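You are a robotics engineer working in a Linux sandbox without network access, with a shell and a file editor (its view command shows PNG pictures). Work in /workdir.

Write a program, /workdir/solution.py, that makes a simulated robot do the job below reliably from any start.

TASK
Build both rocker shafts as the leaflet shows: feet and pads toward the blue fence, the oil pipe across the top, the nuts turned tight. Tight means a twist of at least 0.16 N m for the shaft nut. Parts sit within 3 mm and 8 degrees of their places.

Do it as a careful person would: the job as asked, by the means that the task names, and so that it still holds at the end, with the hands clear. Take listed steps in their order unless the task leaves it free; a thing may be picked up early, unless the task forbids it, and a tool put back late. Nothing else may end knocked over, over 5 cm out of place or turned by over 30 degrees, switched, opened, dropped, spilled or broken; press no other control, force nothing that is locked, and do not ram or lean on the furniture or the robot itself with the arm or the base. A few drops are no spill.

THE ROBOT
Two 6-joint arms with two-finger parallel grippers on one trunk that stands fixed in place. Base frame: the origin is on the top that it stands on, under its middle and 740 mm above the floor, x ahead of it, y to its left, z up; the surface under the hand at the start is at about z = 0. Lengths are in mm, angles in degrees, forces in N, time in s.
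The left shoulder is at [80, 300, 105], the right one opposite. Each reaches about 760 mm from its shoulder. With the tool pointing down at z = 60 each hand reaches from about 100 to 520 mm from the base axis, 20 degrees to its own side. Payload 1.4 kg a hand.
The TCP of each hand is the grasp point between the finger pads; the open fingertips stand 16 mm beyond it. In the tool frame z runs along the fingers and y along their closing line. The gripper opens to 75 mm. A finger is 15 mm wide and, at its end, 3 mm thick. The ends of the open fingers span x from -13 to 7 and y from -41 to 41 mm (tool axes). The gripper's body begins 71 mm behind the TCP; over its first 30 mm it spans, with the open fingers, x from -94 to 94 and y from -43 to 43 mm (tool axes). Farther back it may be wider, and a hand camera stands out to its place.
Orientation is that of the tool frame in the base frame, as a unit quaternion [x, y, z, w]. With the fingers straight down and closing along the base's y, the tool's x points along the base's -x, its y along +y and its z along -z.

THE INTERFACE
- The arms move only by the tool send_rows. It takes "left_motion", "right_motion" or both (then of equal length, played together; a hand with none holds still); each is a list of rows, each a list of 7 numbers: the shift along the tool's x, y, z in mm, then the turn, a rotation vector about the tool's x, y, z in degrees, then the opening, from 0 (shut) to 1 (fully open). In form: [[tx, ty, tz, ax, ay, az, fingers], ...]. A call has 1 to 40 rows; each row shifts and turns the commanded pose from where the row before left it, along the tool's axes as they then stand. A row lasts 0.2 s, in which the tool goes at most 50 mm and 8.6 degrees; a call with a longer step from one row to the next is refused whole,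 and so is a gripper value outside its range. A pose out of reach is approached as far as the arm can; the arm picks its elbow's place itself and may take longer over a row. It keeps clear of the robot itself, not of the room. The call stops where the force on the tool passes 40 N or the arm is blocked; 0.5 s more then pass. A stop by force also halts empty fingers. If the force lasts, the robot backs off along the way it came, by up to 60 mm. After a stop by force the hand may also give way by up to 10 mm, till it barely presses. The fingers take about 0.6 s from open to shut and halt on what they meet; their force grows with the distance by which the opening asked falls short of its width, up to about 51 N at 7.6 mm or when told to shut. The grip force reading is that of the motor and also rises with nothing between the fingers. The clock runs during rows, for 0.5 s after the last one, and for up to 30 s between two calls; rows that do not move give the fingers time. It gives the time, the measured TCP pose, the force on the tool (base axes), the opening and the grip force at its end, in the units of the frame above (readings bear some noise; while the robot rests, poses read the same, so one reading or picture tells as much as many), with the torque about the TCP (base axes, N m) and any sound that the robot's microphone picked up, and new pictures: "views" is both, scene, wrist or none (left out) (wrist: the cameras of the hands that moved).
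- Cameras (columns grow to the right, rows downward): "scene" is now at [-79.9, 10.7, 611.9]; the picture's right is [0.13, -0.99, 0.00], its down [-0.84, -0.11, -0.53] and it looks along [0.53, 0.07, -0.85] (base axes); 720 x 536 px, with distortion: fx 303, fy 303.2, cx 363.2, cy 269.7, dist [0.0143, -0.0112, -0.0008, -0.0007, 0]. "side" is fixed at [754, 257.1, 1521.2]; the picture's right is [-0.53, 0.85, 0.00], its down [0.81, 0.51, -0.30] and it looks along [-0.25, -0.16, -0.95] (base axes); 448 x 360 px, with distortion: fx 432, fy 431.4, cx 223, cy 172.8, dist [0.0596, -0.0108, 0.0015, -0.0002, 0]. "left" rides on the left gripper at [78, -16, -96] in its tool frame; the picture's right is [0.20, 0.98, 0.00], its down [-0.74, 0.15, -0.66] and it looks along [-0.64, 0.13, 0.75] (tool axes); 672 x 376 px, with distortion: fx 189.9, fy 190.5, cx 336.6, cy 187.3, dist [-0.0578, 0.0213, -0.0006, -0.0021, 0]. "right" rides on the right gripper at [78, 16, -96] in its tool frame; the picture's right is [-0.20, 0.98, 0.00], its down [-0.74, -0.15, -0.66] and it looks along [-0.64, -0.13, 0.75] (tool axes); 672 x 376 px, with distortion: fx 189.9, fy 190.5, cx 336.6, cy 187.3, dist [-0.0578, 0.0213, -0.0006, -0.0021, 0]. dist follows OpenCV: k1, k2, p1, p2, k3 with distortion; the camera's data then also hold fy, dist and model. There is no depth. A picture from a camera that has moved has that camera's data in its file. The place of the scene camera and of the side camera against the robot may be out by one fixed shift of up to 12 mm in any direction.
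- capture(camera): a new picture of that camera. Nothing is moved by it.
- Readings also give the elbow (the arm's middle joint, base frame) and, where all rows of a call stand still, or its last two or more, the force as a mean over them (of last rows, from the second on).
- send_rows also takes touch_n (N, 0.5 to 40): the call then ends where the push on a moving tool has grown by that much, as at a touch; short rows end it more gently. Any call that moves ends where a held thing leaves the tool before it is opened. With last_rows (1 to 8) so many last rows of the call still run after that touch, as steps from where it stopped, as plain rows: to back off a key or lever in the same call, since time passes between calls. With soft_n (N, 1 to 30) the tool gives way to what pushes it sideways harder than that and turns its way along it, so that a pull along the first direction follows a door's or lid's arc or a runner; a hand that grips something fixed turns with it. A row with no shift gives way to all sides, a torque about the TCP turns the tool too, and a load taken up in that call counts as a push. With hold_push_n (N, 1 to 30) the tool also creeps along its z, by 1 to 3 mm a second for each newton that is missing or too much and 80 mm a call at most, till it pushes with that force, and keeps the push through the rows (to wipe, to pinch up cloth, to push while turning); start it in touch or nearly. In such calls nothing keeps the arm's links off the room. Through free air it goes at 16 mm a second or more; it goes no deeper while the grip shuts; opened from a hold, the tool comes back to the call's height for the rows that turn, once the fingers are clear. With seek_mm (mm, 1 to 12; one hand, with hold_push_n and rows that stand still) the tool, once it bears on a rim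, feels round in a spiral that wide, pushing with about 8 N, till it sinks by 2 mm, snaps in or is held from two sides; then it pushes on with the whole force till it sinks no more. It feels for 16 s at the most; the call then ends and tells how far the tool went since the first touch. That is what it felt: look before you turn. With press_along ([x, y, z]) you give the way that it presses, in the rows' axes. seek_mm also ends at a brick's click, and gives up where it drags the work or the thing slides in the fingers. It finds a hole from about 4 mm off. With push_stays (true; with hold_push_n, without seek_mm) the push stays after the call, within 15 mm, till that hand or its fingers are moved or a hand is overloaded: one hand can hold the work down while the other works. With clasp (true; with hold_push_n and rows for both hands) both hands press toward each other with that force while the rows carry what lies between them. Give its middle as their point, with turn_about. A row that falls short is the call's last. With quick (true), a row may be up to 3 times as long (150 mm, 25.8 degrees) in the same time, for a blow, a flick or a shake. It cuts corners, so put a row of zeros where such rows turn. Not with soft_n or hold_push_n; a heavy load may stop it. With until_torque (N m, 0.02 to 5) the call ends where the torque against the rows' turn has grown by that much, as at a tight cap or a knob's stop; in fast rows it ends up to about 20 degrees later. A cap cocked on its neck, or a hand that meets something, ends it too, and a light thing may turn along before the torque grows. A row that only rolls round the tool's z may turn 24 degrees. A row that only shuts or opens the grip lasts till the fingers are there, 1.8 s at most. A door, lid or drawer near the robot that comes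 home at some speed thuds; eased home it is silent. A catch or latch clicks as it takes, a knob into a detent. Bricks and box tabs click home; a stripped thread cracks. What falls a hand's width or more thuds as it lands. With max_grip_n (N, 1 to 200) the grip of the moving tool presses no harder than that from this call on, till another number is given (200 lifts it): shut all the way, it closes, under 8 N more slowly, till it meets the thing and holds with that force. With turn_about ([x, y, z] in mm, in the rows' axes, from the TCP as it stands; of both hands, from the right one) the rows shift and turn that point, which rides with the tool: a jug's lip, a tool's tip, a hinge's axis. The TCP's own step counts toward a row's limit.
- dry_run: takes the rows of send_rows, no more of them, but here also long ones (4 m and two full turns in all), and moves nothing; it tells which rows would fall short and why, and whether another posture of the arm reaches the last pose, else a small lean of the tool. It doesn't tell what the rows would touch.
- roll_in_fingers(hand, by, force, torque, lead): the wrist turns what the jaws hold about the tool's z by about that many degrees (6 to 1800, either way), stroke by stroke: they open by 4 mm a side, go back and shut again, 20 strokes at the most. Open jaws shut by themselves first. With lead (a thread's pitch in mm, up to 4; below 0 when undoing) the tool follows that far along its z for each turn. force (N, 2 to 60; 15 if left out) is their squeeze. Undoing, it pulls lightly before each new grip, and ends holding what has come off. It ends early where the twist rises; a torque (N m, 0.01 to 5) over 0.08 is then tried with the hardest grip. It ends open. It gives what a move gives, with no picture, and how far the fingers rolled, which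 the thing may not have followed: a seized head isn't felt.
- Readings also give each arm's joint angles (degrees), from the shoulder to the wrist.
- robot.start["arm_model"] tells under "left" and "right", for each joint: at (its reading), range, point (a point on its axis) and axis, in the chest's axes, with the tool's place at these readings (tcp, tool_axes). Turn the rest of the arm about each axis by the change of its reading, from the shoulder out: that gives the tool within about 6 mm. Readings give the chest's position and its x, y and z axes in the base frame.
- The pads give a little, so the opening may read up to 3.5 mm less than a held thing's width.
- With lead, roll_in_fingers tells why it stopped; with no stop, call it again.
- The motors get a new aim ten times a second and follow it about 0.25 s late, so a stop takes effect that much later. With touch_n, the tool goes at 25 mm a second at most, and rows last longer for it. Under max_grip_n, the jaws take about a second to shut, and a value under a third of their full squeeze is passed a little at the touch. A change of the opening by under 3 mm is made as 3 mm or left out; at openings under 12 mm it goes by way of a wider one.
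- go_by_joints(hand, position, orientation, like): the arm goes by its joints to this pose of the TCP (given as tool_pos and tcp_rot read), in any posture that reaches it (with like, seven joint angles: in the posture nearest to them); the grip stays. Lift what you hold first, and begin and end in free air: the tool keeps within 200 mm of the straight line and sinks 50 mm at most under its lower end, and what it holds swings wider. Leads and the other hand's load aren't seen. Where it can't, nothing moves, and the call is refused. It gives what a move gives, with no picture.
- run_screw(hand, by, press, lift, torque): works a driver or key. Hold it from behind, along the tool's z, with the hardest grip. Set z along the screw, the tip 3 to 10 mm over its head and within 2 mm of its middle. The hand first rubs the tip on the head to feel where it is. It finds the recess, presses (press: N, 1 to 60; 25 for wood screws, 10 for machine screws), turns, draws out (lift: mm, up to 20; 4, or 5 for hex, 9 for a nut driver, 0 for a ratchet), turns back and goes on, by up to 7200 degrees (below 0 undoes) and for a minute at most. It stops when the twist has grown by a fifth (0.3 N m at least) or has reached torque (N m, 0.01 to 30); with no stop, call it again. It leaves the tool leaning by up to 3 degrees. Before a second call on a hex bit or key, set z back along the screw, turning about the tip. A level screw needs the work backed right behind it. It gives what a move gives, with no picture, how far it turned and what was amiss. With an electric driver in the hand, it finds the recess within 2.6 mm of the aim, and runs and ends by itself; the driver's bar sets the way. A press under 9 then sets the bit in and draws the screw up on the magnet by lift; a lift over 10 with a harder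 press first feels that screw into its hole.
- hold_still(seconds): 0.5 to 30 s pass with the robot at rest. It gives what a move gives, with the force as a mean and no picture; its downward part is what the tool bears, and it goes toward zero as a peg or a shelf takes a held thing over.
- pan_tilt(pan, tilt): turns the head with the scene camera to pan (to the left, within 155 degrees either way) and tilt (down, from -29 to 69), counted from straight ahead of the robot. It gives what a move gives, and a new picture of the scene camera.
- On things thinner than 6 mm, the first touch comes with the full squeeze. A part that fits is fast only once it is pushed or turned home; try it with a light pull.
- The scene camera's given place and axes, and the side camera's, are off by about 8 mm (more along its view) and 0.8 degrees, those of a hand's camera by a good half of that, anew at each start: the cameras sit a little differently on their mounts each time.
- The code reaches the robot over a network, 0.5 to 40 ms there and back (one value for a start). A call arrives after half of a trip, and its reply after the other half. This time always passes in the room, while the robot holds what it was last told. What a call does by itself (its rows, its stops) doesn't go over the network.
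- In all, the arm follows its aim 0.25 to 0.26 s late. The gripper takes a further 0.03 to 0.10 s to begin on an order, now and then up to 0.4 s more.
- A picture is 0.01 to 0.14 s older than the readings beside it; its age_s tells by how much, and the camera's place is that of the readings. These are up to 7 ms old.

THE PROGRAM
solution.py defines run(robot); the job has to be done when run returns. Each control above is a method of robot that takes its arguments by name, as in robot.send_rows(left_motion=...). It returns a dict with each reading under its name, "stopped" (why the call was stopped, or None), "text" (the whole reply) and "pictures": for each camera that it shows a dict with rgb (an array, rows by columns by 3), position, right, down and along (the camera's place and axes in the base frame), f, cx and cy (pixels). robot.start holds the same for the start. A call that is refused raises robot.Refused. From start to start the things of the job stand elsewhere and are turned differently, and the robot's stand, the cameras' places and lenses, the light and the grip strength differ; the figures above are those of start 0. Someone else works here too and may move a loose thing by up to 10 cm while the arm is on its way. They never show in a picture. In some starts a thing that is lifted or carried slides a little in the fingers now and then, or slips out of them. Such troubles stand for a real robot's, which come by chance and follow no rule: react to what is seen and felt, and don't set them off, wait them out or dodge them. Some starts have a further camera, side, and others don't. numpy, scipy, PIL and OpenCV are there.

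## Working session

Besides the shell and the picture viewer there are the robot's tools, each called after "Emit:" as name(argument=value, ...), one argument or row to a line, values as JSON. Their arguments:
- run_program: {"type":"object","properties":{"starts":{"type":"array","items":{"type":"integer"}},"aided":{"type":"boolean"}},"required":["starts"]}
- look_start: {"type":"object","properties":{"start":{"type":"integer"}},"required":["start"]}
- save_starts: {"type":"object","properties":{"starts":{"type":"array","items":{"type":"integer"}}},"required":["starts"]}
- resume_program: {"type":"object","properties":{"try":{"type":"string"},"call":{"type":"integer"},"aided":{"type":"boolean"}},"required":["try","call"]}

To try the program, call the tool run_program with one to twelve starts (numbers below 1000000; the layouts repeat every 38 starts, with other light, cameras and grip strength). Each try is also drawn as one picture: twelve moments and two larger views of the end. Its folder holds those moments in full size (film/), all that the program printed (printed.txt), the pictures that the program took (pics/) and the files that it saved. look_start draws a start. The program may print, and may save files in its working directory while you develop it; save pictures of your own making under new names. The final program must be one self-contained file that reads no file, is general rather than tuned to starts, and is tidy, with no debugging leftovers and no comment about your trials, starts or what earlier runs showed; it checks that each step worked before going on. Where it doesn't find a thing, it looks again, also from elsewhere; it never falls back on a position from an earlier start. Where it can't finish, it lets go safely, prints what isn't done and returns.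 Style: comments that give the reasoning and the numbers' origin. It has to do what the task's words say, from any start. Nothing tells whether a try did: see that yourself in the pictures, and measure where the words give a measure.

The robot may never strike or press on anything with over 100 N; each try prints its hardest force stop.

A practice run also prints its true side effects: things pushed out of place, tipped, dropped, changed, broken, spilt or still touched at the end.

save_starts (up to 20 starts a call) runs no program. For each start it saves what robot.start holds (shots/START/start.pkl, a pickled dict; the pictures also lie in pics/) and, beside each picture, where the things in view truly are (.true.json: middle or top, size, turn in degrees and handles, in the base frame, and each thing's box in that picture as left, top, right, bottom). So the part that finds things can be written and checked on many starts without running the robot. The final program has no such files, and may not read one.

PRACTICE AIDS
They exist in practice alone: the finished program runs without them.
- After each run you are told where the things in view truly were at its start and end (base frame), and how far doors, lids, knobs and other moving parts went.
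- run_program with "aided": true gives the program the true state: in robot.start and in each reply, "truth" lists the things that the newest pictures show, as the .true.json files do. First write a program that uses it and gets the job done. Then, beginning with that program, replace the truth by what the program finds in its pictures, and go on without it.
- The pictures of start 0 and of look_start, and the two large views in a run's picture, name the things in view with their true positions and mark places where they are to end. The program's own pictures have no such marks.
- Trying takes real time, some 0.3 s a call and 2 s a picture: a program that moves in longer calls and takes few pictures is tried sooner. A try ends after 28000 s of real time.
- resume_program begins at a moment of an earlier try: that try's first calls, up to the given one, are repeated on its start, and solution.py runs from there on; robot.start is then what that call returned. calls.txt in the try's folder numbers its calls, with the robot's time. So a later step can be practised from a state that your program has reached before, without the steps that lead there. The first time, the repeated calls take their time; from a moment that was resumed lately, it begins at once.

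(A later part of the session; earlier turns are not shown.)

```bash
cd /workdir; ls; ls dev src runs; wc -l src/* dev/*.py
```

```text
dev
pics
runs
shots
solution.py
src
start0
v
dev:
allt.pkl
base.py
cam.py
e1.py
e2.py
edge.py
fing.pkl
fing1.py
fix1.py
fix2.py
fixtures.pkl
kin.py
layouts.py
lib.py
mk.sh
mont.py
t_fix.py
t_kin.py

runs:
002_start1
004_start0
005_start0
006_start0
007_start0

src:
a_geometry.py
b_shapes.py
c_vision.py
  153 src/a_geometry.py
  128 src/b_shapes.py
  234 src/c_vision.py
   46 dev/base.py
   22 dev/cam.py
   26 dev/e1.py
   25 dev/e2.py
   65 dev/edge.py
   63 dev/fing1.py
   19 dev/fix1.py
   40 dev/fix2.py
   30 dev/kin.py
   16 dev/layouts.py
    8 dev/lib.py
   13 dev/mont.py
    8 dev/t_fix.py
   10 dev/t_kin.py
  906 total
```

```bash
cd /workdir; cat src/a_geometry.py src/b_shapes.py
```

```text
import cv2
import numpy as np
from scipy.spatial.transform import Rotation

# ----------------------------------------------------------------------------
# Geometry. Poses are 4 x 4 matrices; lengths are in mm and angles in degrees.
# ----------------------------------------------------------------------------
inv = np.linalg.inv
norm = np.linalg.norm


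def pose(rot=None, at=(0, 0, 0)):
    rot = np.eye(3) if rot is None else np.asarray(rot)
    at = np.asarray(at, float)
    out = np.zeros(np.broadcast_shapes(rot.shape[:-2], at.shape[:-1]) + (4, 4))
    out[..., :3, :3], out[..., :3, 3], out[..., 3, 3] = rot, at, 1
    return out


def turn(axis, angle):
    """Rotation(s) about the axis 0, 1 or 2."""
    a = np.radians(angle)
    i, j = (axis + 1) % 3, (axis + 2) % 3
    out = np.zeros(np.shape(a) + (3, 3))
    out[..., axis, axis] = 1
    out[..., i, i] = out[..., j, j] = np.cos(a)
    out[..., j, i], out[..., i, j] = np.sin(a), -np.sin(a)
    return out


def flat(x, y, z=0.0, yaw=0.0):
    """The pose of something that lies level."""
    return pose(turn(2, yaw), np.stack(np.broadcast_arrays(x, y, z), -1))


def nudge(v):
    """The pose of a shift v[:3] and a rotation vector v[3:]."""
    v = np.asarray(v, float)
    return pose(Rotation.from_rotvec(v[..., 3:], degrees=True).as_matrix(), v[..., :3])


def rotvec(rot):
    return Rotation.from_matrix(rot).as_rotvec(degrees=True)


def place(frame, points):
    """Points of a frame (or of a stack of frames) in the frame above it."""
    return points @ np.swapaxes(frame[..., :3, :3], -1, -2) + frame[..., None, :3, 3]


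def shifted(frame, by):
    out = frame.copy()
    out[..., :3, 3] += by
    return out


def yaw_of(frame):
    return np.degrees(np.arctan2(frame[..., 1, 0] - frame[..., 0, 1],
                                 frame[..., 0, 0] + frame[..., 1, 1]))


def lean_of(frame):
    return np.degrees(np.arccos(np.clip(frame[..., 2, 2], -1, 1)))


def wrap(angle, period=360.0):
    return (angle + period / 2) % period - period / 2


def attitude(heading, pitch):
    """Fingers down, then swung toward the heading by pitch: the closing line stays level."""
    return turn(2, heading) @ turn(1, 180.0 - np.asarray(pitch))


def between(a, b, steps):
    """Poses on the straight way from a (left out) to b."""
    t = np.arange(1, steps + 1)[:, None] / steps
    swing = Rotation.from_rotvec(t * rotvec(a[:3, :3].T @ b[:3, :3]), degrees=True)
    return pose(a[:3, :3] @ swing.as_matrix(), a[:3, 3] + t * (b[:3, 3] - a[:3, 3]))


# ----------------------------------------------------------------------------
# The arm's kinematics, with the lengths that robot.start["arm_model"] gives.
# Joints: base yaw, shoulder, elbow, wrist pitch, wrist yaw, roll; the same signs for both arms.
# ----------------------------------------------------------------------------
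SIDE = {"left": 1, "right": -1}
BASE = {hand: np.array([60.0, 300.0 * side, 0.0]) for hand, side in SIDE.items()}
SHOULDER = (20.0, 105.0)            # out from the base axis, and up
UPPER_ARM, FOREARM, WRIST = 264.0, 252.2, 74.0
FOREARM_CRANK = 13.76               # the forearm's line against the elbow's reading
TCP_FROM_WRIST = np.array([44.5, 0.0, 165.8])   # the fingers stand off the roll axis
JOINT_LOW = np.array([-148.0, -88, 2, -88, -88, -118])
JOINT_HIGH = np.array([148.0, 118, 175, 88, 88, 118])


def links(hand, q):
    """The shoulder, elbow and wrist points and the tool's pose for joint angles q[..., 6]."""
    q = np.asarray(q, float)
    yaw = turn(2, q[..., 0])

    def along(angle, length):
        return (yaw @ turn(1, angle))[..., 2] * length

    shoulder = BASE[hand] + yaw @ np.array([SHOULDER[0], 0, SHOULDER[1]])
    elbow = shoulder + along(q[..., 1], UPPER_ARM)
    wrist = elbow + along(q[..., 1] + q[..., 2] - FOREARM_CRANK, FOREARM)
    pitch = q[..., 1:4].sum(-1)
    pivot = wrist + along(pitch, WRIST)
    rot = yaw @ turn(1, pitch) @ turn(0, q[..., 4]) @ turn(2, q[..., 5])
    return shoulder, elbow, wrist, pivot, pose(rot, pivot + rot @ TCP_FROM_WRIST)


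def forward(hand, q):
    return links(hand, q)[-1]


def inverse(hand, tool):
    """Joint angles for tool poses, and how many degrees they keep from the nearest limit."""
    rot = tool[..., :3, :3]
    pivot = tool[..., :3, 3] - rot @ TCP_FROM_WRIST - BASE[hand]
    yaw = np.degrees(np.arctan2(pivot[..., 1], pivot[..., 0]))
    local = turn(2, -yaw) @ rot
    pitch = np.degrees(np.arctan2(local[..., 0, 2], local[..., 2, 2])) % 360
    side = -np.degrees(np.arcsin(np.clip(local[..., 1, 2], -1, 1)))
    roll = np.degrees(np.arctan2(local[..., 1, 0], local[..., 1, 1]))
    radius = np.hypot(pivot[..., 0], pivot[..., 1])
    out = radius - SHOULDER[0] - WRIST * np.sin(np.radians(pitch))
    up = pivot[..., 2] - SHOULDER[1] - WRIST * np.cos(np.radians(pitch))
    cosine = (out ** 2 + up ** 2 - UPPER_ARM ** 2 - FOREARM ** 2) / (2 * UPPER_ARM * FOREARM)
    bend = np.arccos(np.clip(cosine, -1, 1))
    lean = np.degrees(np.arctan2(out, up)
                      - np.arctan2(FOREARM * np.sin(bend), UPPER_ARM + FOREARM * np.cos(bend)))
    elbow = np.degrees(bend) + FOREARM_CRANK
    q = np.stack([yaw, lean, elbow, pitch - lean - elbow, side, roll], -1)
    margin = np.minimum(q - JOINT_LOW, JOINT_HIGH - q).min(-1)
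    # A stretched elbow and a wrist over the base axis are singular, so they count as limits.
    return q, np.minimum(margin, np.minimum(np.degrees(bend) - 12, (radius - 50) / 4))


def gravity_levers(hand, q):
    """What gravity does at each joint, from rough link weights (kg mm, about the joint's axis)."""
    q = np.asarray(q, float)
    shoulder, elbow, wrist, pivot, tool = links(hand, q)
    yaw = turn(2, q[..., 0])
    across = yaw[..., 1]
    grip = pivot + tool[..., :3, :3] @ np.array([5.0, 0, 70])
    masses = [(1.4, (shoulder + elbow) / 2), (1.0, (elbow + wrist) / 2), (0.4, wrist),
              (0.4, pivot), (0.7, grip)]
    joints = [(shoulder, across, 0), (elbow, across, 1), (wrist, across, 3),
              (pivot, (yaw @ turn(1, q[..., 1:4].sum(-1)))[..., 0], 4), (pivot, tool[..., :3, 2], 4)]
    out = [sum(m * (np.cross(at - point, [0, 0, -1]) * axis).sum(-1) for m, at in masses[first:])
           for point, axis, first in joints]
    return np.stack([0 * out[0]] + out, -1)


# ----------------------------------------------------------------------------
# Shapes: the edges that a camera can see of a thing, and the solids that hide edges.
# ----------------------------------------------------------------------------
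def circle(x, y, radius, count=16):
    a = np.arange(count) * 2 * np.pi / count
    return np.c_[x + radius * np.cos(a), y + radius * np.sin(a)]


class Shape:
    def __init__(self):
        self.points, self.tangents = np.zeros((0, 3)), np.zeros((0, 3))
        self.rods, self.solids = [], []

    def add(self, points, tangents):
        self.points = np.vstack([self.points, points])
        self.tangents = np.vstack([self.tangents, np.broadcast_to(tangents, np.shape(points))])

    def line(self, a, b, count):
        a, b = np.array(a, float), np.array(b, float)
        self.add(a + (np.arange(count)[:, None] + 0.5) / count * (b - a), (b - a) / norm(b - a))

    def arc(self, x, y, z, radius, count, start=0, end=360):
        a = np.radians(start + (np.arange(count) + 0.5) / count * (end - start))
        self.add(np.c_[x + radius * np.cos(a), y + radius * np.sin(a), z + 0 * a],
                 np.c_[-np.sin(a), np.cos(a), 0 * a])

    def rod(self, a, b, radius, count):
        """A round bar: its two outlines depend on where it is seen from."""
        self.rods.append((np.array(a, float), np.array(b, float), radius, count))

    def prism(self, outline, low, high):
        """An upright convex solid (outline counter-clockwise), kept as half spaces."""
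        q = np.array(outline, float)
        side = np.roll(q, -1, 0) - q
        n = np.c_[side[:, 1], -side[:, 0]] / norm(side, axis=1)[:, None]
        self.solids.append(np.vstack([np.c_[n, 0 * n[:, 0], (n * q).sum(1)],
                                      [0, 0, 1, high], [0, 0, -1, -low]]))

    def box(self, x0, x1, y0, y1, z0, z1, counts):
        corners = [(x0, y0), (x1, y0), (x1, y1), (x0, y1)]
        self.prism(corners, z0, z1)
        for i, (a, b) in enumerate(zip(corners, corners[1:] + corners[:1])):
            self.line((*a, z1), (*b, z1), counts[i % 2])
            self.line((*a, z0), (*b, z0), counts[i % 2])
            self.line((*a, z0), (*a, z1), counts[2])

    def edges(self, eye):
        points, tangents = [self.points], [self.tangents]
        for a, b, radius, count in self.rods:
            axis = (b - a) / norm(b - a)
            toward = eye - a - axis * ((eye - a) @ axis)
            near = min(radius / norm(toward), 1.0)
            toward /= norm(toward)
            middle = a + (np.arange(count)[:, None] + 0.5) / count * (b - a)
            for sign in (-1, 1):
                out = near * toward + sign * np.sqrt(1 - near ** 2) * np.cross(axis, toward)
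                points.append(middle + radius * out)
                tangents.append(np.tile(axis, (count, 1)))
        return np.vstack(points), np.vstack(tangents)

    def hides(self, eye, points, shrink=0.4):
        """Which of the points lie behind one of the solids."""
        hidden = np.zeros(len(points), bool)
        for planes in self.solids:
            room = planes[:, 3] - shrink - planes[:, :3] @ eye
            rate = (points - eye) @ planes[:, :3].T
            t = room / np.where(np.abs(rate) < 1e-9, 1e-9, rate)
            enter = np.where(rate <= -1e-9, t, -np.inf).max(1)
            leave = np.where(rate > -1e-9, t, np.inf).min(1)
            hidden |= (enter < leave) & (enter < 1) & (leave > 0)
        return hidden


# The fixture, measured from hand camera pictures. Its origin is on the bench midway between the
# shafts; x runs along the fence from the IN shaft to the EX shaft, y toward the fence.
SHAFT_X = (-65.0, 65.0)
PLATE = (-134.2, 124.1, -43.2, 75.5, 0.0, 9.7)
FENCE = (-129.5, 116.2, 31.0, 36.0, 9.7, 148.0)
BLOCK = (-23.7, 23.7, -21.1, 25.3, 9.7, 31.4)
SEAT_Z, SHOULDER_Z, STUD_TOP = 36.0, 143.4, 172.0
SHAFT_RADIUS, STUD_RADIUS = 9.2, 5.0


def fixture_shape():
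    shape = Shape()
    shape.box(*PLATE, (20, 10, 1))
    x0, x1, y0, y1, z0, z1 = FENCE
    shape.prism([(x0, y0), (x1, y0), (x1, y1), (x0, y1)], z0, z1 - 4)
    shape.line((x0, y1 - 1, z1), (x1, y1 - 1, z1), 24)
    shape.line((x0, y0, z0), (x1, y0, z0), 16)
    for x in (x0, x1):
        for y in (y0, y1):
            shape.line((x, y, z0), (x, y, z1 - 8), 10)
    for x in SHAFT_X:
        shape.box(x + BLOCK[0], x + BLOCK[1], *BLOCK[2:], (5, 5, 3))
        shape.prism(circle(x, 0, SHAFT_RADIUS), SEAT_Z, SHOULDER_Z)
        shape.prism(circle(x, 0, STUD_RADIUS), SHOULDER_Z, STUD_TOP)
        shape.rod((x, 0, SEAT_Z + 3), (x, 0, SHOULDER_Z - 2), SHAFT_RADIUS, 16)
        shape.rod((x, 0, SHOULDER_Z + 5), (x, 0, STUD_TOP - 2), STUD_RADIUS, 4)
    return shape


# A finger's outline in the tool frame, measured from the hand cameras: at each z its thickness
# (on the flat face toward the camera, at x = 5.7) and the x of its curved back.
FINGER_Z = np.array([16.0, 8, 0, -10, -25, -40])
FINGER_THICK = np.array([3.0, 4.44, 5.88, 7.52, 13.53, 19.78])
FINGER_BACK = np.array([-2.0, -12.19, -20.21, -28.7, -41.73, -54.52])
FINGER_FACE = 5.7


def finger_outline(side, gap):
    outer = np.c_[FINGER_FACE + 0 * FINGER_Z, side * (gap / 2 + FINGER_THICK), FINGER_Z]
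    inner = np.c_[FINGER_BACK, side * (gap / 2 + 0.051 * (16 - FINGER_Z)), FINGER_Z]
    return outer, inner


def finger_shape(gap):
    shape = Shape()
    for side in (-1, 1):
        outer, inner = finger_outline(side, gap)
        shape.line((FINGER_FACE, side * gap / 2, 16), outer[0], 3)
        for i in range(5):
            shape.line(outer[i], outer[i + 1], 4)
            if i:
                shape.line(inner[i], inner[i + 1], 4)
    return shape
```

```bash
cd /workdir; cat src/c_vision.py dev/lib.py dev/base.py dev/mk.sh dev/mont.py
```

```text
# ----------------------------------------------------------------------------
# Pictures, and the fitting of shapes to their edges.
# ----------------------------------------------------------------------------
class View:
    """A picture. frame is the camera's pose as read; mask marks where the robot is in the way."""

    def __init__(self, picture):
        self.rgb = np.ascontiguousarray(picture["rgb"])
        self.focal = np.array([picture["f"], picture.get("fy", picture["f"])], float)
        self.centre = np.array([picture["cx"], picture["cy"]], float)
        self.dist = np.array(picture.get("dist", np.zeros(5)), float)
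        u, _, v = np.linalg.svd(np.array([picture[k] for k in ("right", "down", "along")]).T)
        self.frame = pose(u @ v, picture["position"])
        self.mask = np.ones(self.rgb.shape[:2], np.uint8)
        self.mask[2:-2, 2:-2] = 0
        # Logarithms make edges independent of the light's strength and colour. The channels are
        # brightness, red against green and blue against green; 25 damps the grain in the dark.
        log = np.log(cv2.GaussianBlur(self.rgb.astype(np.float32), (0, 0), 0.6) + 25)
        self.tones = np.dstack([log.mean(2), 2 * (log[..., 0] - log[..., 1]),
                                1.5 * (log[..., 2] - log[..., 1])])
        self.slants = {}

    def pixels(self, points):
        """Where points of the camera's frame are in the picture."""
        depth = np.maximum(points[..., 2], 1e-3)
        x, y = points[..., 0] / depth, points[..., 1] / depth
        r = np.minimum(x * x + y * y, 6.0)
        k1, k2, p1, p2, k3 = self.dist
        gain = 1 + r * (k1 + r * (k2 + r * k3))
        bent = np.stack([x * gain + 2 * p1 * x * y + p2 * (r + 2 * x * x),
                         y * gain + p1 * (r + 2 * y * y) + 2 * p2 * x * y], -1)
        return np.clip(bent * self.focal + self.centre, -9000, 9000)

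    def project(self, points):
        return self.pixels(place(inv(self.frame), points.reshape(-1, 3))).reshape(
            points.shape[:-1] + (2,))

    def on_level(self, pixels, z):
        """Where the rays through these pixels meet the height z."""
        matrix = np.array([[self.focal[0], 0, self.centre[0]],
                           [0, self.focal[1], self.centre[1]], [0, 0, 1]])
        plane = cv2.undistortPoints(np.array(pixels, float).reshape(-1, 1, 2), matrix, self.dist)
        rays = np.c_[plane.reshape(-1, 2), np.ones(len(plane))] @ self.frame[:3, :3].T
        eye = self.frame[:3, 3]
        return eye + rays * (z - eye[2]) / np.minimum(rays[:, 2:], -1e-3)

    def shows(self, pixels):
        return sample(self.mask, pixels, cv2.INTER_NEAREST, 1) == 0

    def cover(self, points):
        """Mask the convex hull of points of the camera's frame."""
        points = points[points[:, 2] > 5]
        if len(points) > 2:
            hull = cv2.convexHull(np.round(self.pixels(points)).astype(np.int32))
            cv2.fillConvexPoly(self.mask, hull, 1)

    def cover_gripper(self, mount, gap):
        to_camera = inv(mount)
        for side in (-1, 1):
            outer, inner = finger_outline(side, gap)
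            y = side * gap / 2
            rim = np.vstack([[(6, y + side * 28, -75), (6, y + side * 28, -52)], outer[::-1],
                             [(FINGER_FACE, y, 16)], inner, [(-90, y, -68), (0, y, -75)]])
            rim = np.round(self.pixels(place(to_camera, rim))).astype(np.int32)
            cv2.fillPoly(self.mask, [rim], 1)
            cv2.polylines(self.mask, [rim], True, 1, 3)
        self.cover(place(to_camera, np.array(
            [(x, y, z) for x in (-94, 8) for y in (-68, 68) for z in (-64, -125)], float)))

    def slant(self, blur):
        """The edges' direction as a doubled angle, of length near 1 on any clear edge."""
        if blur not in self.slants:
            gx = cv2.Sobel(self.tones, -1, 1, 0, scale=1 / 8)
            gy = cv2.Sobel(self.tones, -1, 0, 1, scale=1 / 8)
            xx, yy, xy = (gx * gx).sum(2), (gy * gy).sum(2), (gx * gy).sum(2)
            field = np.dstack([xx - yy, 2 * xy]) / (xx + yy + 0.03 ** 2)[..., None]
            self.slants[blur] = cv2.GaussianBlur(field, (0, 0), blur)
        return self.slants[blur]

    def steps(self, pixels, normals, reach):
        """The three strongest edges along each normal: their offsets (px) and strengths."""
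        s = np.arange(-reach - 1, reach + 1.01, 0.5)
        line = pixels[:, None] + s[:, None] * normals[:, None]
        beside = (normals[:, ::-1] * [-1, 1])[:, None]
        profile = sum(sample(self.tones, line + k * beside) for k in (-1, 0, 1)) / 3
        rise = norm(profile[:, 2:] - profile[:, :-2], axis=2)
        a, b, c = rise[:, :-2], rise[:, 1:-1], rise[:, 2:]
        peaks = np.where((b > a) & (b >= c), b, 0)
        offsets = s[2:-2] + 0.5 * np.clip(0.5 * (a - c) / np.minimum(a - 2 * b + c, -1e-6), -0.5, 0.5)
        best = np.argsort(-peaks, 1)[:, :3]
        return np.take_along_axis(offsets, best, 1), np.take_along_axis(peaks, best, 1)


def sample(image, pixels, how=cv2.INTER_LINEAR, outside=0):
    """The image's values at pixels[..., 2]."""
    points = np.asarray(pixels, np.float32).reshape(-1, 2)
    rows = np.zeros((len(points) // 1024 + 1, 1024, 2), np.float32)   # remap wants a 2-D block
    rows.reshape(-1, 2)[:len(points)] = points
    values = cv2.remap(image, rows, None, how, borderValue=outside)
    return values.reshape((-1,) + image.shape[2:])[:len(points)].reshape(
        np.shape(pixels)[:-1] + image.shape[2:])


class Fit:
    """Fits a shape's pose in the camera's frame, frame_of(x), to the edges of a view.

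    x has the prior mean 0 and the given covariance. blockers are (shape, pose) pairs, in the
    shape's own frame, that may hide its edges.
    """

    def __init__(self, view, shape, frame_of, covariance, blockers=()):
        self.view, self.shape, self.frame_of, self.blockers = view, shape, frame_of, blockers
        self.prior = np.diag(np.square(covariance)) if np.ndim(covariance) == 1 else covariance
        self.x = np.zeros(len(self.prior))
        self.support, self.count, self.information = 0.0, 0, 0 * self.prior

    def visible(self, x):
        """The edge points in sight, their pixels and their normals in the picture."""
        frame = self.frame_of(x)
        eye = inv(frame)[:3, 3]
        points, tangents = self.shape.edges(eye)
        seen = place(frame, points)
        pixels = self.view.pixels(seen)
        keep = (seen[:, 2] > 15) & self.view.shows(pixels)
        points, tangents, pixels = points[keep], tangents[keep], pixels[keep]
        keep = ~self.shape.hides(eye, points)
        for other, where in self.blockers:
            back = inv(where)
            keep &= ~other.hides(place(back, eye[None])[0], place(back, points), -0.7)
        run = self.view.pixels(place(frame, points + 0.1 * tangents)) - pixels
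        run /= norm(run, axis=1)[:, None] + 1e-12
        return points[keep], pixels[keep], (run[:, ::-1] * [-1, 1])[keep]

    def search(self, rounds=((4, 3000, 1.2), (2.5, 1500, 0.5), (1.5, 1000, 0.2))):
        """Try poses drawn from the prior on blurred edges, ever closer round the best."""
        draw = np.random.default_rng(0)
        root = np.linalg.cholesky(self.prior)
        for blur, count, spread in rounds:
            points, _, normals = self.visible(self.x)
            if len(points) < 8:
                break
            points, normals = points[::len(points) // 150 + 1], normals[::len(points) // 150 + 1]
            doubled = np.c_[normals[:, 0] ** 2 - normals[:, 1] ** 2, 2 * normals.prod(1)]
            tries = self.x + spread * draw.normal(size=(count, len(self.x))) @ root.T
            tries[0] = self.x
            pixels = self.view.pixels(place(self.frame_of(tries), points))
            score = (sample(self.view.slant(blur), pixels) * doubled).sum(2).mean(1)
            self.x = tries[score.argmax()]
        return self

    def refine(self, widths=(3, 2.2, 1.6, 1.2, 0.9, 0.7, 0.6, 0.6)):
        """Gauss-Newton steps; each point is drawn to the edges within a shrinking width (px)."""
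        pull = inv(self.prior)
        for width in widths:
            points, pixels, normals = self.visible(self.x)
            self.count = len(points)
            if self.count < 8:
                self.support = 0.0
                break
            offsets, strengths = self.view.steps(pixels, normals, np.ceil(2.5 * width + 1))
            shares = np.minimum(strengths, 0.3) ** 2 * np.exp(-0.5 * (offsets / (1.5 * width)) ** 2)
            total = shares.sum(1)
            miss = (shares * offsets).sum(1) / (total + 1e-9)
            trust = total / (total + 0.008)
            moved = self.view.pixels(place(self.frame_of(self.x + 0.01 * np.eye(len(self.x))), points))
            slope = ((moved - pixels) * normals).sum(2).T / 0.01
            self.information = slope.T @ (slope * trust[:, None]) / width ** 2
            self.x = self.x + np.linalg.solve(self.information + pull,
                                              slope.T @ (trust * miss) / width ** 2 - pull @ self.x)
            self.support = trust.mean()
        return self


def nominal_mount(hand):
    """The hand camera's pose in the tool frame, as the readings have it."""
    s = -SIDE[hand]
    u, _, v = np.linalg.svd([[-0.2026 * s, -0.7388, -0.6427], [0.9793, -0.1527 * s, -0.133 * s],
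                             [0, -0.6563, 0.7545]])
    return pose(u @ v, (78, 16.3 * s, -96.9))


def fit_mount(view, hand, gap):
    """Where the camera truly sits on the hand, from the outline of the open fingers."""
    nominal = nominal_mount(hand)
    fit = Fit(view, finger_shape(gap), lambda x: inv(nominal @ nudge(x)),
              [2.8, 2.8, 6, 0.25, 0.25, 0.25]).search().refine()
    return nominal @ nudge(fit.x), fit.support


def colour_classes(view):
    """Masks of the bench's green, the fence's blue and what is dark."""
    bright, red, blue = np.moveaxis(cv2.GaussianBlur(view.tones, (0, 0), 1.0), -1, 0)
    greenish = (red < -0.2) & (blue < 0.05)
    level = [np.median(c[greenish]) if greenish.any() else 0 for c in (bright, red, blue)]
    is_blue = (blue - level[2] > 0.25) & (red - level[1] < 0.1)
    is_green = (np.abs(red - level[1]) < 0.2) & (np.abs(blue - level[2]) < 0.15)
    is_dark = (bright < level[0] - 0.35) & (red - level[1] > 0.2)
    return is_green, is_blue, is_dark


def find_fixture(view):
    """The fixture's level pose from a head camera picture, and how well its edges are met."""
    green, blue, dark = colour_classes(view)
    count, labels, stats, middles = cv2.connectedComponentsWithStats(blue.astype(np.uint8))
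    # Probes: blue on the fence's face, dark on the plate before it, green round the plate.
    probes = [(blue, [(x, 31, z) for x in (-125, -110, -30, -10, 10, 30, 95, 111)
                      for z in (40, 70, 100, 125, 141)]),
              (dark, [(x, y, 10) for x in (-128, -105, -25, 0, 25, 105) for y in (-38, -15, 15)]),
              (green, [(x, -55, 0) for x in range(-130, 131, 26)]
               + [(x, y, 0) for x in (-148, 138) for y in (-40, -15, 10)]
               + [(x, 36, 165) for x in range(-120, 111, 30)])]
    best = (0.0, None)
    for k in np.argsort(-stats[1:, cv2.CC_STAT_AREA])[:4] + 1:
        near = view.on_level([middles[k]], 80)[0]
        if stats[k, cv2.CC_STAT_AREA] < 150 or norm(near[:2]) > 1000:
            continue
        x, y, yaw = [g.ravel() for g in np.meshgrid(
            np.arange(-100, 101, 8.0), np.arange(-100, 101, 8.0), np.arange(-180, 1, 5.0))]
        frames = flat(near[0] + x, near[1] + y, 0, yaw)
        score = sum(sample(cv2.GaussianBlur(mask.astype(np.float32), (0, 0), 1.5),
                           view.project(place(frames, np.array(points, float)))).mean(1)
                    for mask, points in probes)
        if score.max() > best[0]:
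            best = (score.max(), frames[score.argmax()])
    if best[0] < 1.5:
        return None, 0.0
    # Free: the fixture's x, y and yaw, and the camera's own error (8 mm, 0.8 degrees).
    fit = Fit(view, fixture_shape(), lambda x: inv(view.frame @ nudge(x[..., 3:])) @ best[1]
              @ flat(x[..., 0], x[..., 1], 0, x[..., 2]), [10, 10, 4, 5, 5, 9, 0.5, 0.5, 0.5])
    fit.search(((2, 3000, 0.7), (1.2, 2000, 0.3))).refine((1.5, 1.2, 1, 0.8, 0.7, 0.6, 0.6))
    view.frame = view.frame @ nudge(fit.x[3:])
    return best[1] @ flat(*fit.x[:2], 0, fit.x[2]), fit.support
import glob,pickle,json,sys,time
for _f in sorted(glob.glob('/workdir/src/[a-y]_*.py')): exec(compile(open(_f).read(),_f,'exec'))
sys.path.insert(0,'/workdir/dev')
from mont import mont
from edge import draw
np.set_printoptions(suppress=True,linewidth=170,precision=2)
def start(s): return pickle.load(open(f'/workdir/shots/{s}/start.pkl','rb'))
ALLT=pickle.load(open('/workdir/dev/allt.pkl','rb'))
import numpy as np, pickle, time
from scipy.spatial.transform import Rotation as Rot
DOWN=np.diag([-1.,1,-1])
def Rz(d): return Rot.from_euler('z',d,degrees=True).as_matrix()
def Ry(d): return Rot.from_euler('y',d,degrees=True).as_matrix()
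def Rx(d): return Rot.from_euler('x',d,degrees=True).as_matrix()
def att(heading,pitch): return Rz(heading)@Ry(-pitch)@DOWN
class B:
    def __init__(s,robot):
        s.r=robot; s.last=robot.start; s.log=[]; s.g={'left':1.,'right':1.}
        s.cmd={h:s.pose(h) for h in('left','right')}
    def pose(s,h): return np.array(s.last[h+'_tool_pos']),Rot.from_quat(s.last[h+'_tcp_rot']).as_matrix()
    def rows(s,h,p,R,step=30,ang=7,still=1):
        p0,R0=s.cmd[h]; p=np.array(p,float)
        rv=Rot.from_matrix(R0.T@R).as_rotvec()
        n=int(max(1,np.ceil(np.linalg.norm(p-p0)/step),np.ceil(np.degrees(np.linalg.norm(rv))/ang)))
        rows=[];Rc=R0
        for i in range(n):
            rows.append([*map(float,Rc.T@(p-p0)/n),*map(float,np.degrees(rv)/n),s.g[h]]); Rc=Rc@Rot.from_rotvec(rv/n).as_matrix()
        return rows+[[0,0,0,0,0,0,s.g[h]]]*still
    def move(s,h,p,R,g=None,step=30,ang=7,still=1,**kw):
        if g is not None: s.g[h]=g
        rows=s.rows(h,p,R,step,ang,still)
        for i in range(0,len(rows),40):
            s.last=s.r.send_rows(**{h+'_motion':rows[i:i+40]},**kw)
            if s.last['stopped']: break
        s.cmd[h]=(np.array(p,float),R)
        if s.last['stopped']: print('STOP',s.last['stopped']); s.cmd[h]=s.pose(h)
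        return s.last
    def show(s,h,tag=''):
        p,R=s.pose(h); pc,Rc=s.cmd[h]
        print(tag,'t',s.last['clock'],'p',p,'err',np.round(p-pc,1),np.round(Rot.from_matrix(R@Rc.T).as_rotvec(degrees=True),1),'F',s.last[h+'_wrist_force'],'gap',s.last[h+'_finger_gap'],s.last[h+'_grip_force'])
    def snap(s,cam,tag=''):
        r=s.r.capture(camera=cam)
        s.log.append(dict(tag=tag,cam=cam,pic=r['pictures'][cam],truth=r.get('truth'),read={k:v for k,v in s.last.items() if k not in('pictures','text','truth')},cmd=dict(s.cmd)))
        return r
    def save(s): pickle.dump(dict(log=s.log,start={k:v for k,v in s.r.start.items()}),open('log.pkl','wb'))
    def jump(s,h,p,R,quiet=False):
        try:
            s.last=s.r.go_by_joints(hand=h,position=list(map(float,p)),orientation=list(map(float,Rot.from_matrix(R).as_quat())))
            s.cmd[h]=(np.array(p,float),R); 
            if s.last['stopped']: print('STOP',s.last['stopped'])
            return True
        except s.r.Refused as e:
            if not quiet: print('refused',h,p,e)
            return False
#!/bin/bash
cat /workdir/dev/base.py "$@" > /workdir/solution.py
import sys,pickle,cv2,numpy as np
def mont(ims,cols,out='/workdir/v/m.png',scale=1,labels=None):
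    ims=[cv2.resize(np.ascontiguousarray(i),None,fx=scale,fy=scale,interpolation=cv2.INTER_CUBIC if scale>1 else cv2.INTER_AREA) for i in ims]
    H=max(i.shape[0] for i in ims);W=max(i.shape[1] for i in ims)
    rows=(len(ims)+cols-1)//cols; M=np.zeros((rows*H,cols*W,3),np.uint8)
    for k,i in enumerate(ims):
        if i.ndim==2: i=np.dstack([i]*3)
        r,c=divmod(k,cols); M[r*H:r*H+i.shape[0],c*W:c*W+i.shape[1]]=i
        if labels is not None: cv2.putText(M,str(labels[k]),(c*W+4,r*H+16),0,0.55,(255,255,0),1,cv2.LINE_AA)
    cv2.imwrite(out,M[...,::-1])
if __name__=='__main__':
    L=pickle.load(open(sys.argv[1]+'/log.pkl','rb'))['log']; idx=eval(sys.argv[2])
    mont([L[i]['pic']['rgb'][::-1,::-1] if L[i]['cam']!='scene' else L[i]['pic']['rgb'] for i in idx],int(sys.argv[3]),scale=float(sys.argv[4]) if len(sys.argv)>4 else 1,labels=list(idx))
```

View /workdir/start0/pics/000_scene.png

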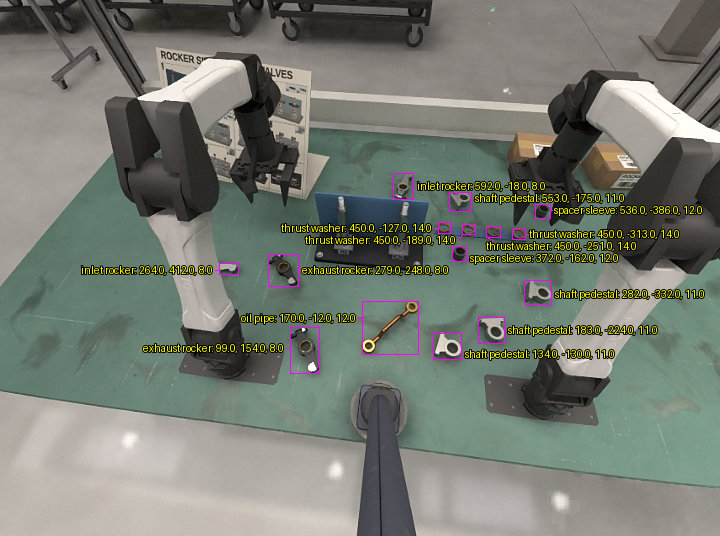

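```bash
cd /workdir; cat shots/0/pics/*scene*.true.json | head -c 3500; echo; python3 dev/mont.py runs/007_start0 "[0,6,10,14,16,20,22,24]" 2 0.9
```

```text
{"time_s": 0.0, "things": [{"name": "shaft pedestal", "centre": [134.0, -130.0, 11.0], "size": [46.0, 46.0, 22.0], "yaw": -16.0, "tilt": 0, "foot_top_z": [0.0, 22.0], "box": [433, 333, 461, 359]}, {"name": "thrust washer", "centre": [450.0, -127.0, 14.0], "size": [32.0, 32.0, 4.0], "yaw": -90.0, "tilt": 0, "foot_top_z": [12.0, 16.0], "box": [438, 222, 450, 233]}, {"name": "inlet rocker", "centre": [592.0, -18.0, 8.0], "size": [104.0, 38.0, 16.0], "yaw": 168.0, "tilt": 0, "foot_top_z": [0.0, 16.0], "box": [393, 173, 413, 199]}, {"name": "spacer sleeve", "centre": [536.0, -386.0, 12.0], "size": [28.0, 28.0, 24.0], "yaw": -102.0, "tilt": 0, "foot_top_z": [0.0, 24.0], "box": [535, 204, 550, 218]}, {"name": "inlet rocker", "centre": [264.0, 412.0, 8.0], "size": [104.0, 38.0, 16.0], "yaw": 99.0, "tilt": 0, "foot_top_z": [0.0, 16.0], "box": [219, 263, 238, 274]}, {"name": "thrust washer", "centre": [450.0, -189.0, 14.0], "size": [32.0, 32.0, 4.0], "yaw": -90.0, "tilt": 0, "foot_top_z": [12.0, 16.0], "box": [462, 224, 475, 234]}, {"name": "shaft pedestal", "centre": [183.0, -224.0, 11.0], "size": [46.0, 46.0, 22.0], "yaw": -79.0, "tilt": 0, "foot_top_z": [0.0, 22.0], "box": [478, 317, 504, 343]}, {"name": "shaft pedestal", "centre": [553.0, -175.0, 11.0], "size": [46.0, 46.0, 22.0], "yaw": 27.0, "tilt": 0, "foot_top_z": [0.0, 22.0], "box": [449, 192, 471, 211]}, {"name": "thrust washer", "centre": [450.0, -251.0, 14.0], "size": [32.0, 32.0, 4.0], "yaw": -90.0, "tilt": 0, "foot_top_z": [12.0, 16.0], "box": [486, 226, 500, 237]}, {"name": "exhaust rocker", "centre": [99.0, 154.0, 8.0], "size": [96.0, 38.0, 16.0], "yaw": 36.0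, "tilt": 0, "foot_top_z": [0.0, 16.0], "box": [290, 327, 319, 373]}, {"name": "spacer sleeve", "centre": [372.0, -162.0, 12.0], "size": [28.0, 28.0, 24.0], "yaw": 86.0, "tilt": 0, "foot_top_z": [0.0, 24.0], "box": [452, 246, 466, 261]}, {"name": "exhaust rocker", "centre": [279.0, 248.0, 8.0], "size": [96.0, 38.0, 16.0], "yaw": 47.0, "tilt": 0, "foot_top_z": [0.0, 16.0], "box": [268, 254, 298, 286]}, {"name": "thrust washer", "centre": [450.0, -313.0, 14.0], "size": [32.0, 32.0, 4.0], "yaw": -90.0, "tilt": 0, "foot_top_z": [12.0, 16.0], "box": [512, 228, 525, 239]}, {"name": "shaft pedestal", "centre": [282.0, -332.0, 11.0], "size": [46.0, 46.0, 22.0], "yaw": -14.0, "tilt": 0, "foot_top_z": [0.0, 22.0], "box": [524, 280, 551, 304]}, {"name": "oil pipe", "centre": [170.0, -12.0, 12.0], "size": [158.0, 28.0, 24.0], "yaw": 139.0, "tilt": 0, "foot_top_z": [0.0, 25.0], "box": [362, 301, 418, 354]}, {"name": "shaft nut", "centre": [523.0, 48.0, 8.0], "size": [23.0, 23.0, 15.0], "yaw": -61.0, "tilt": 0, "foot_top_z": [0.0, 15.0]}]}
```

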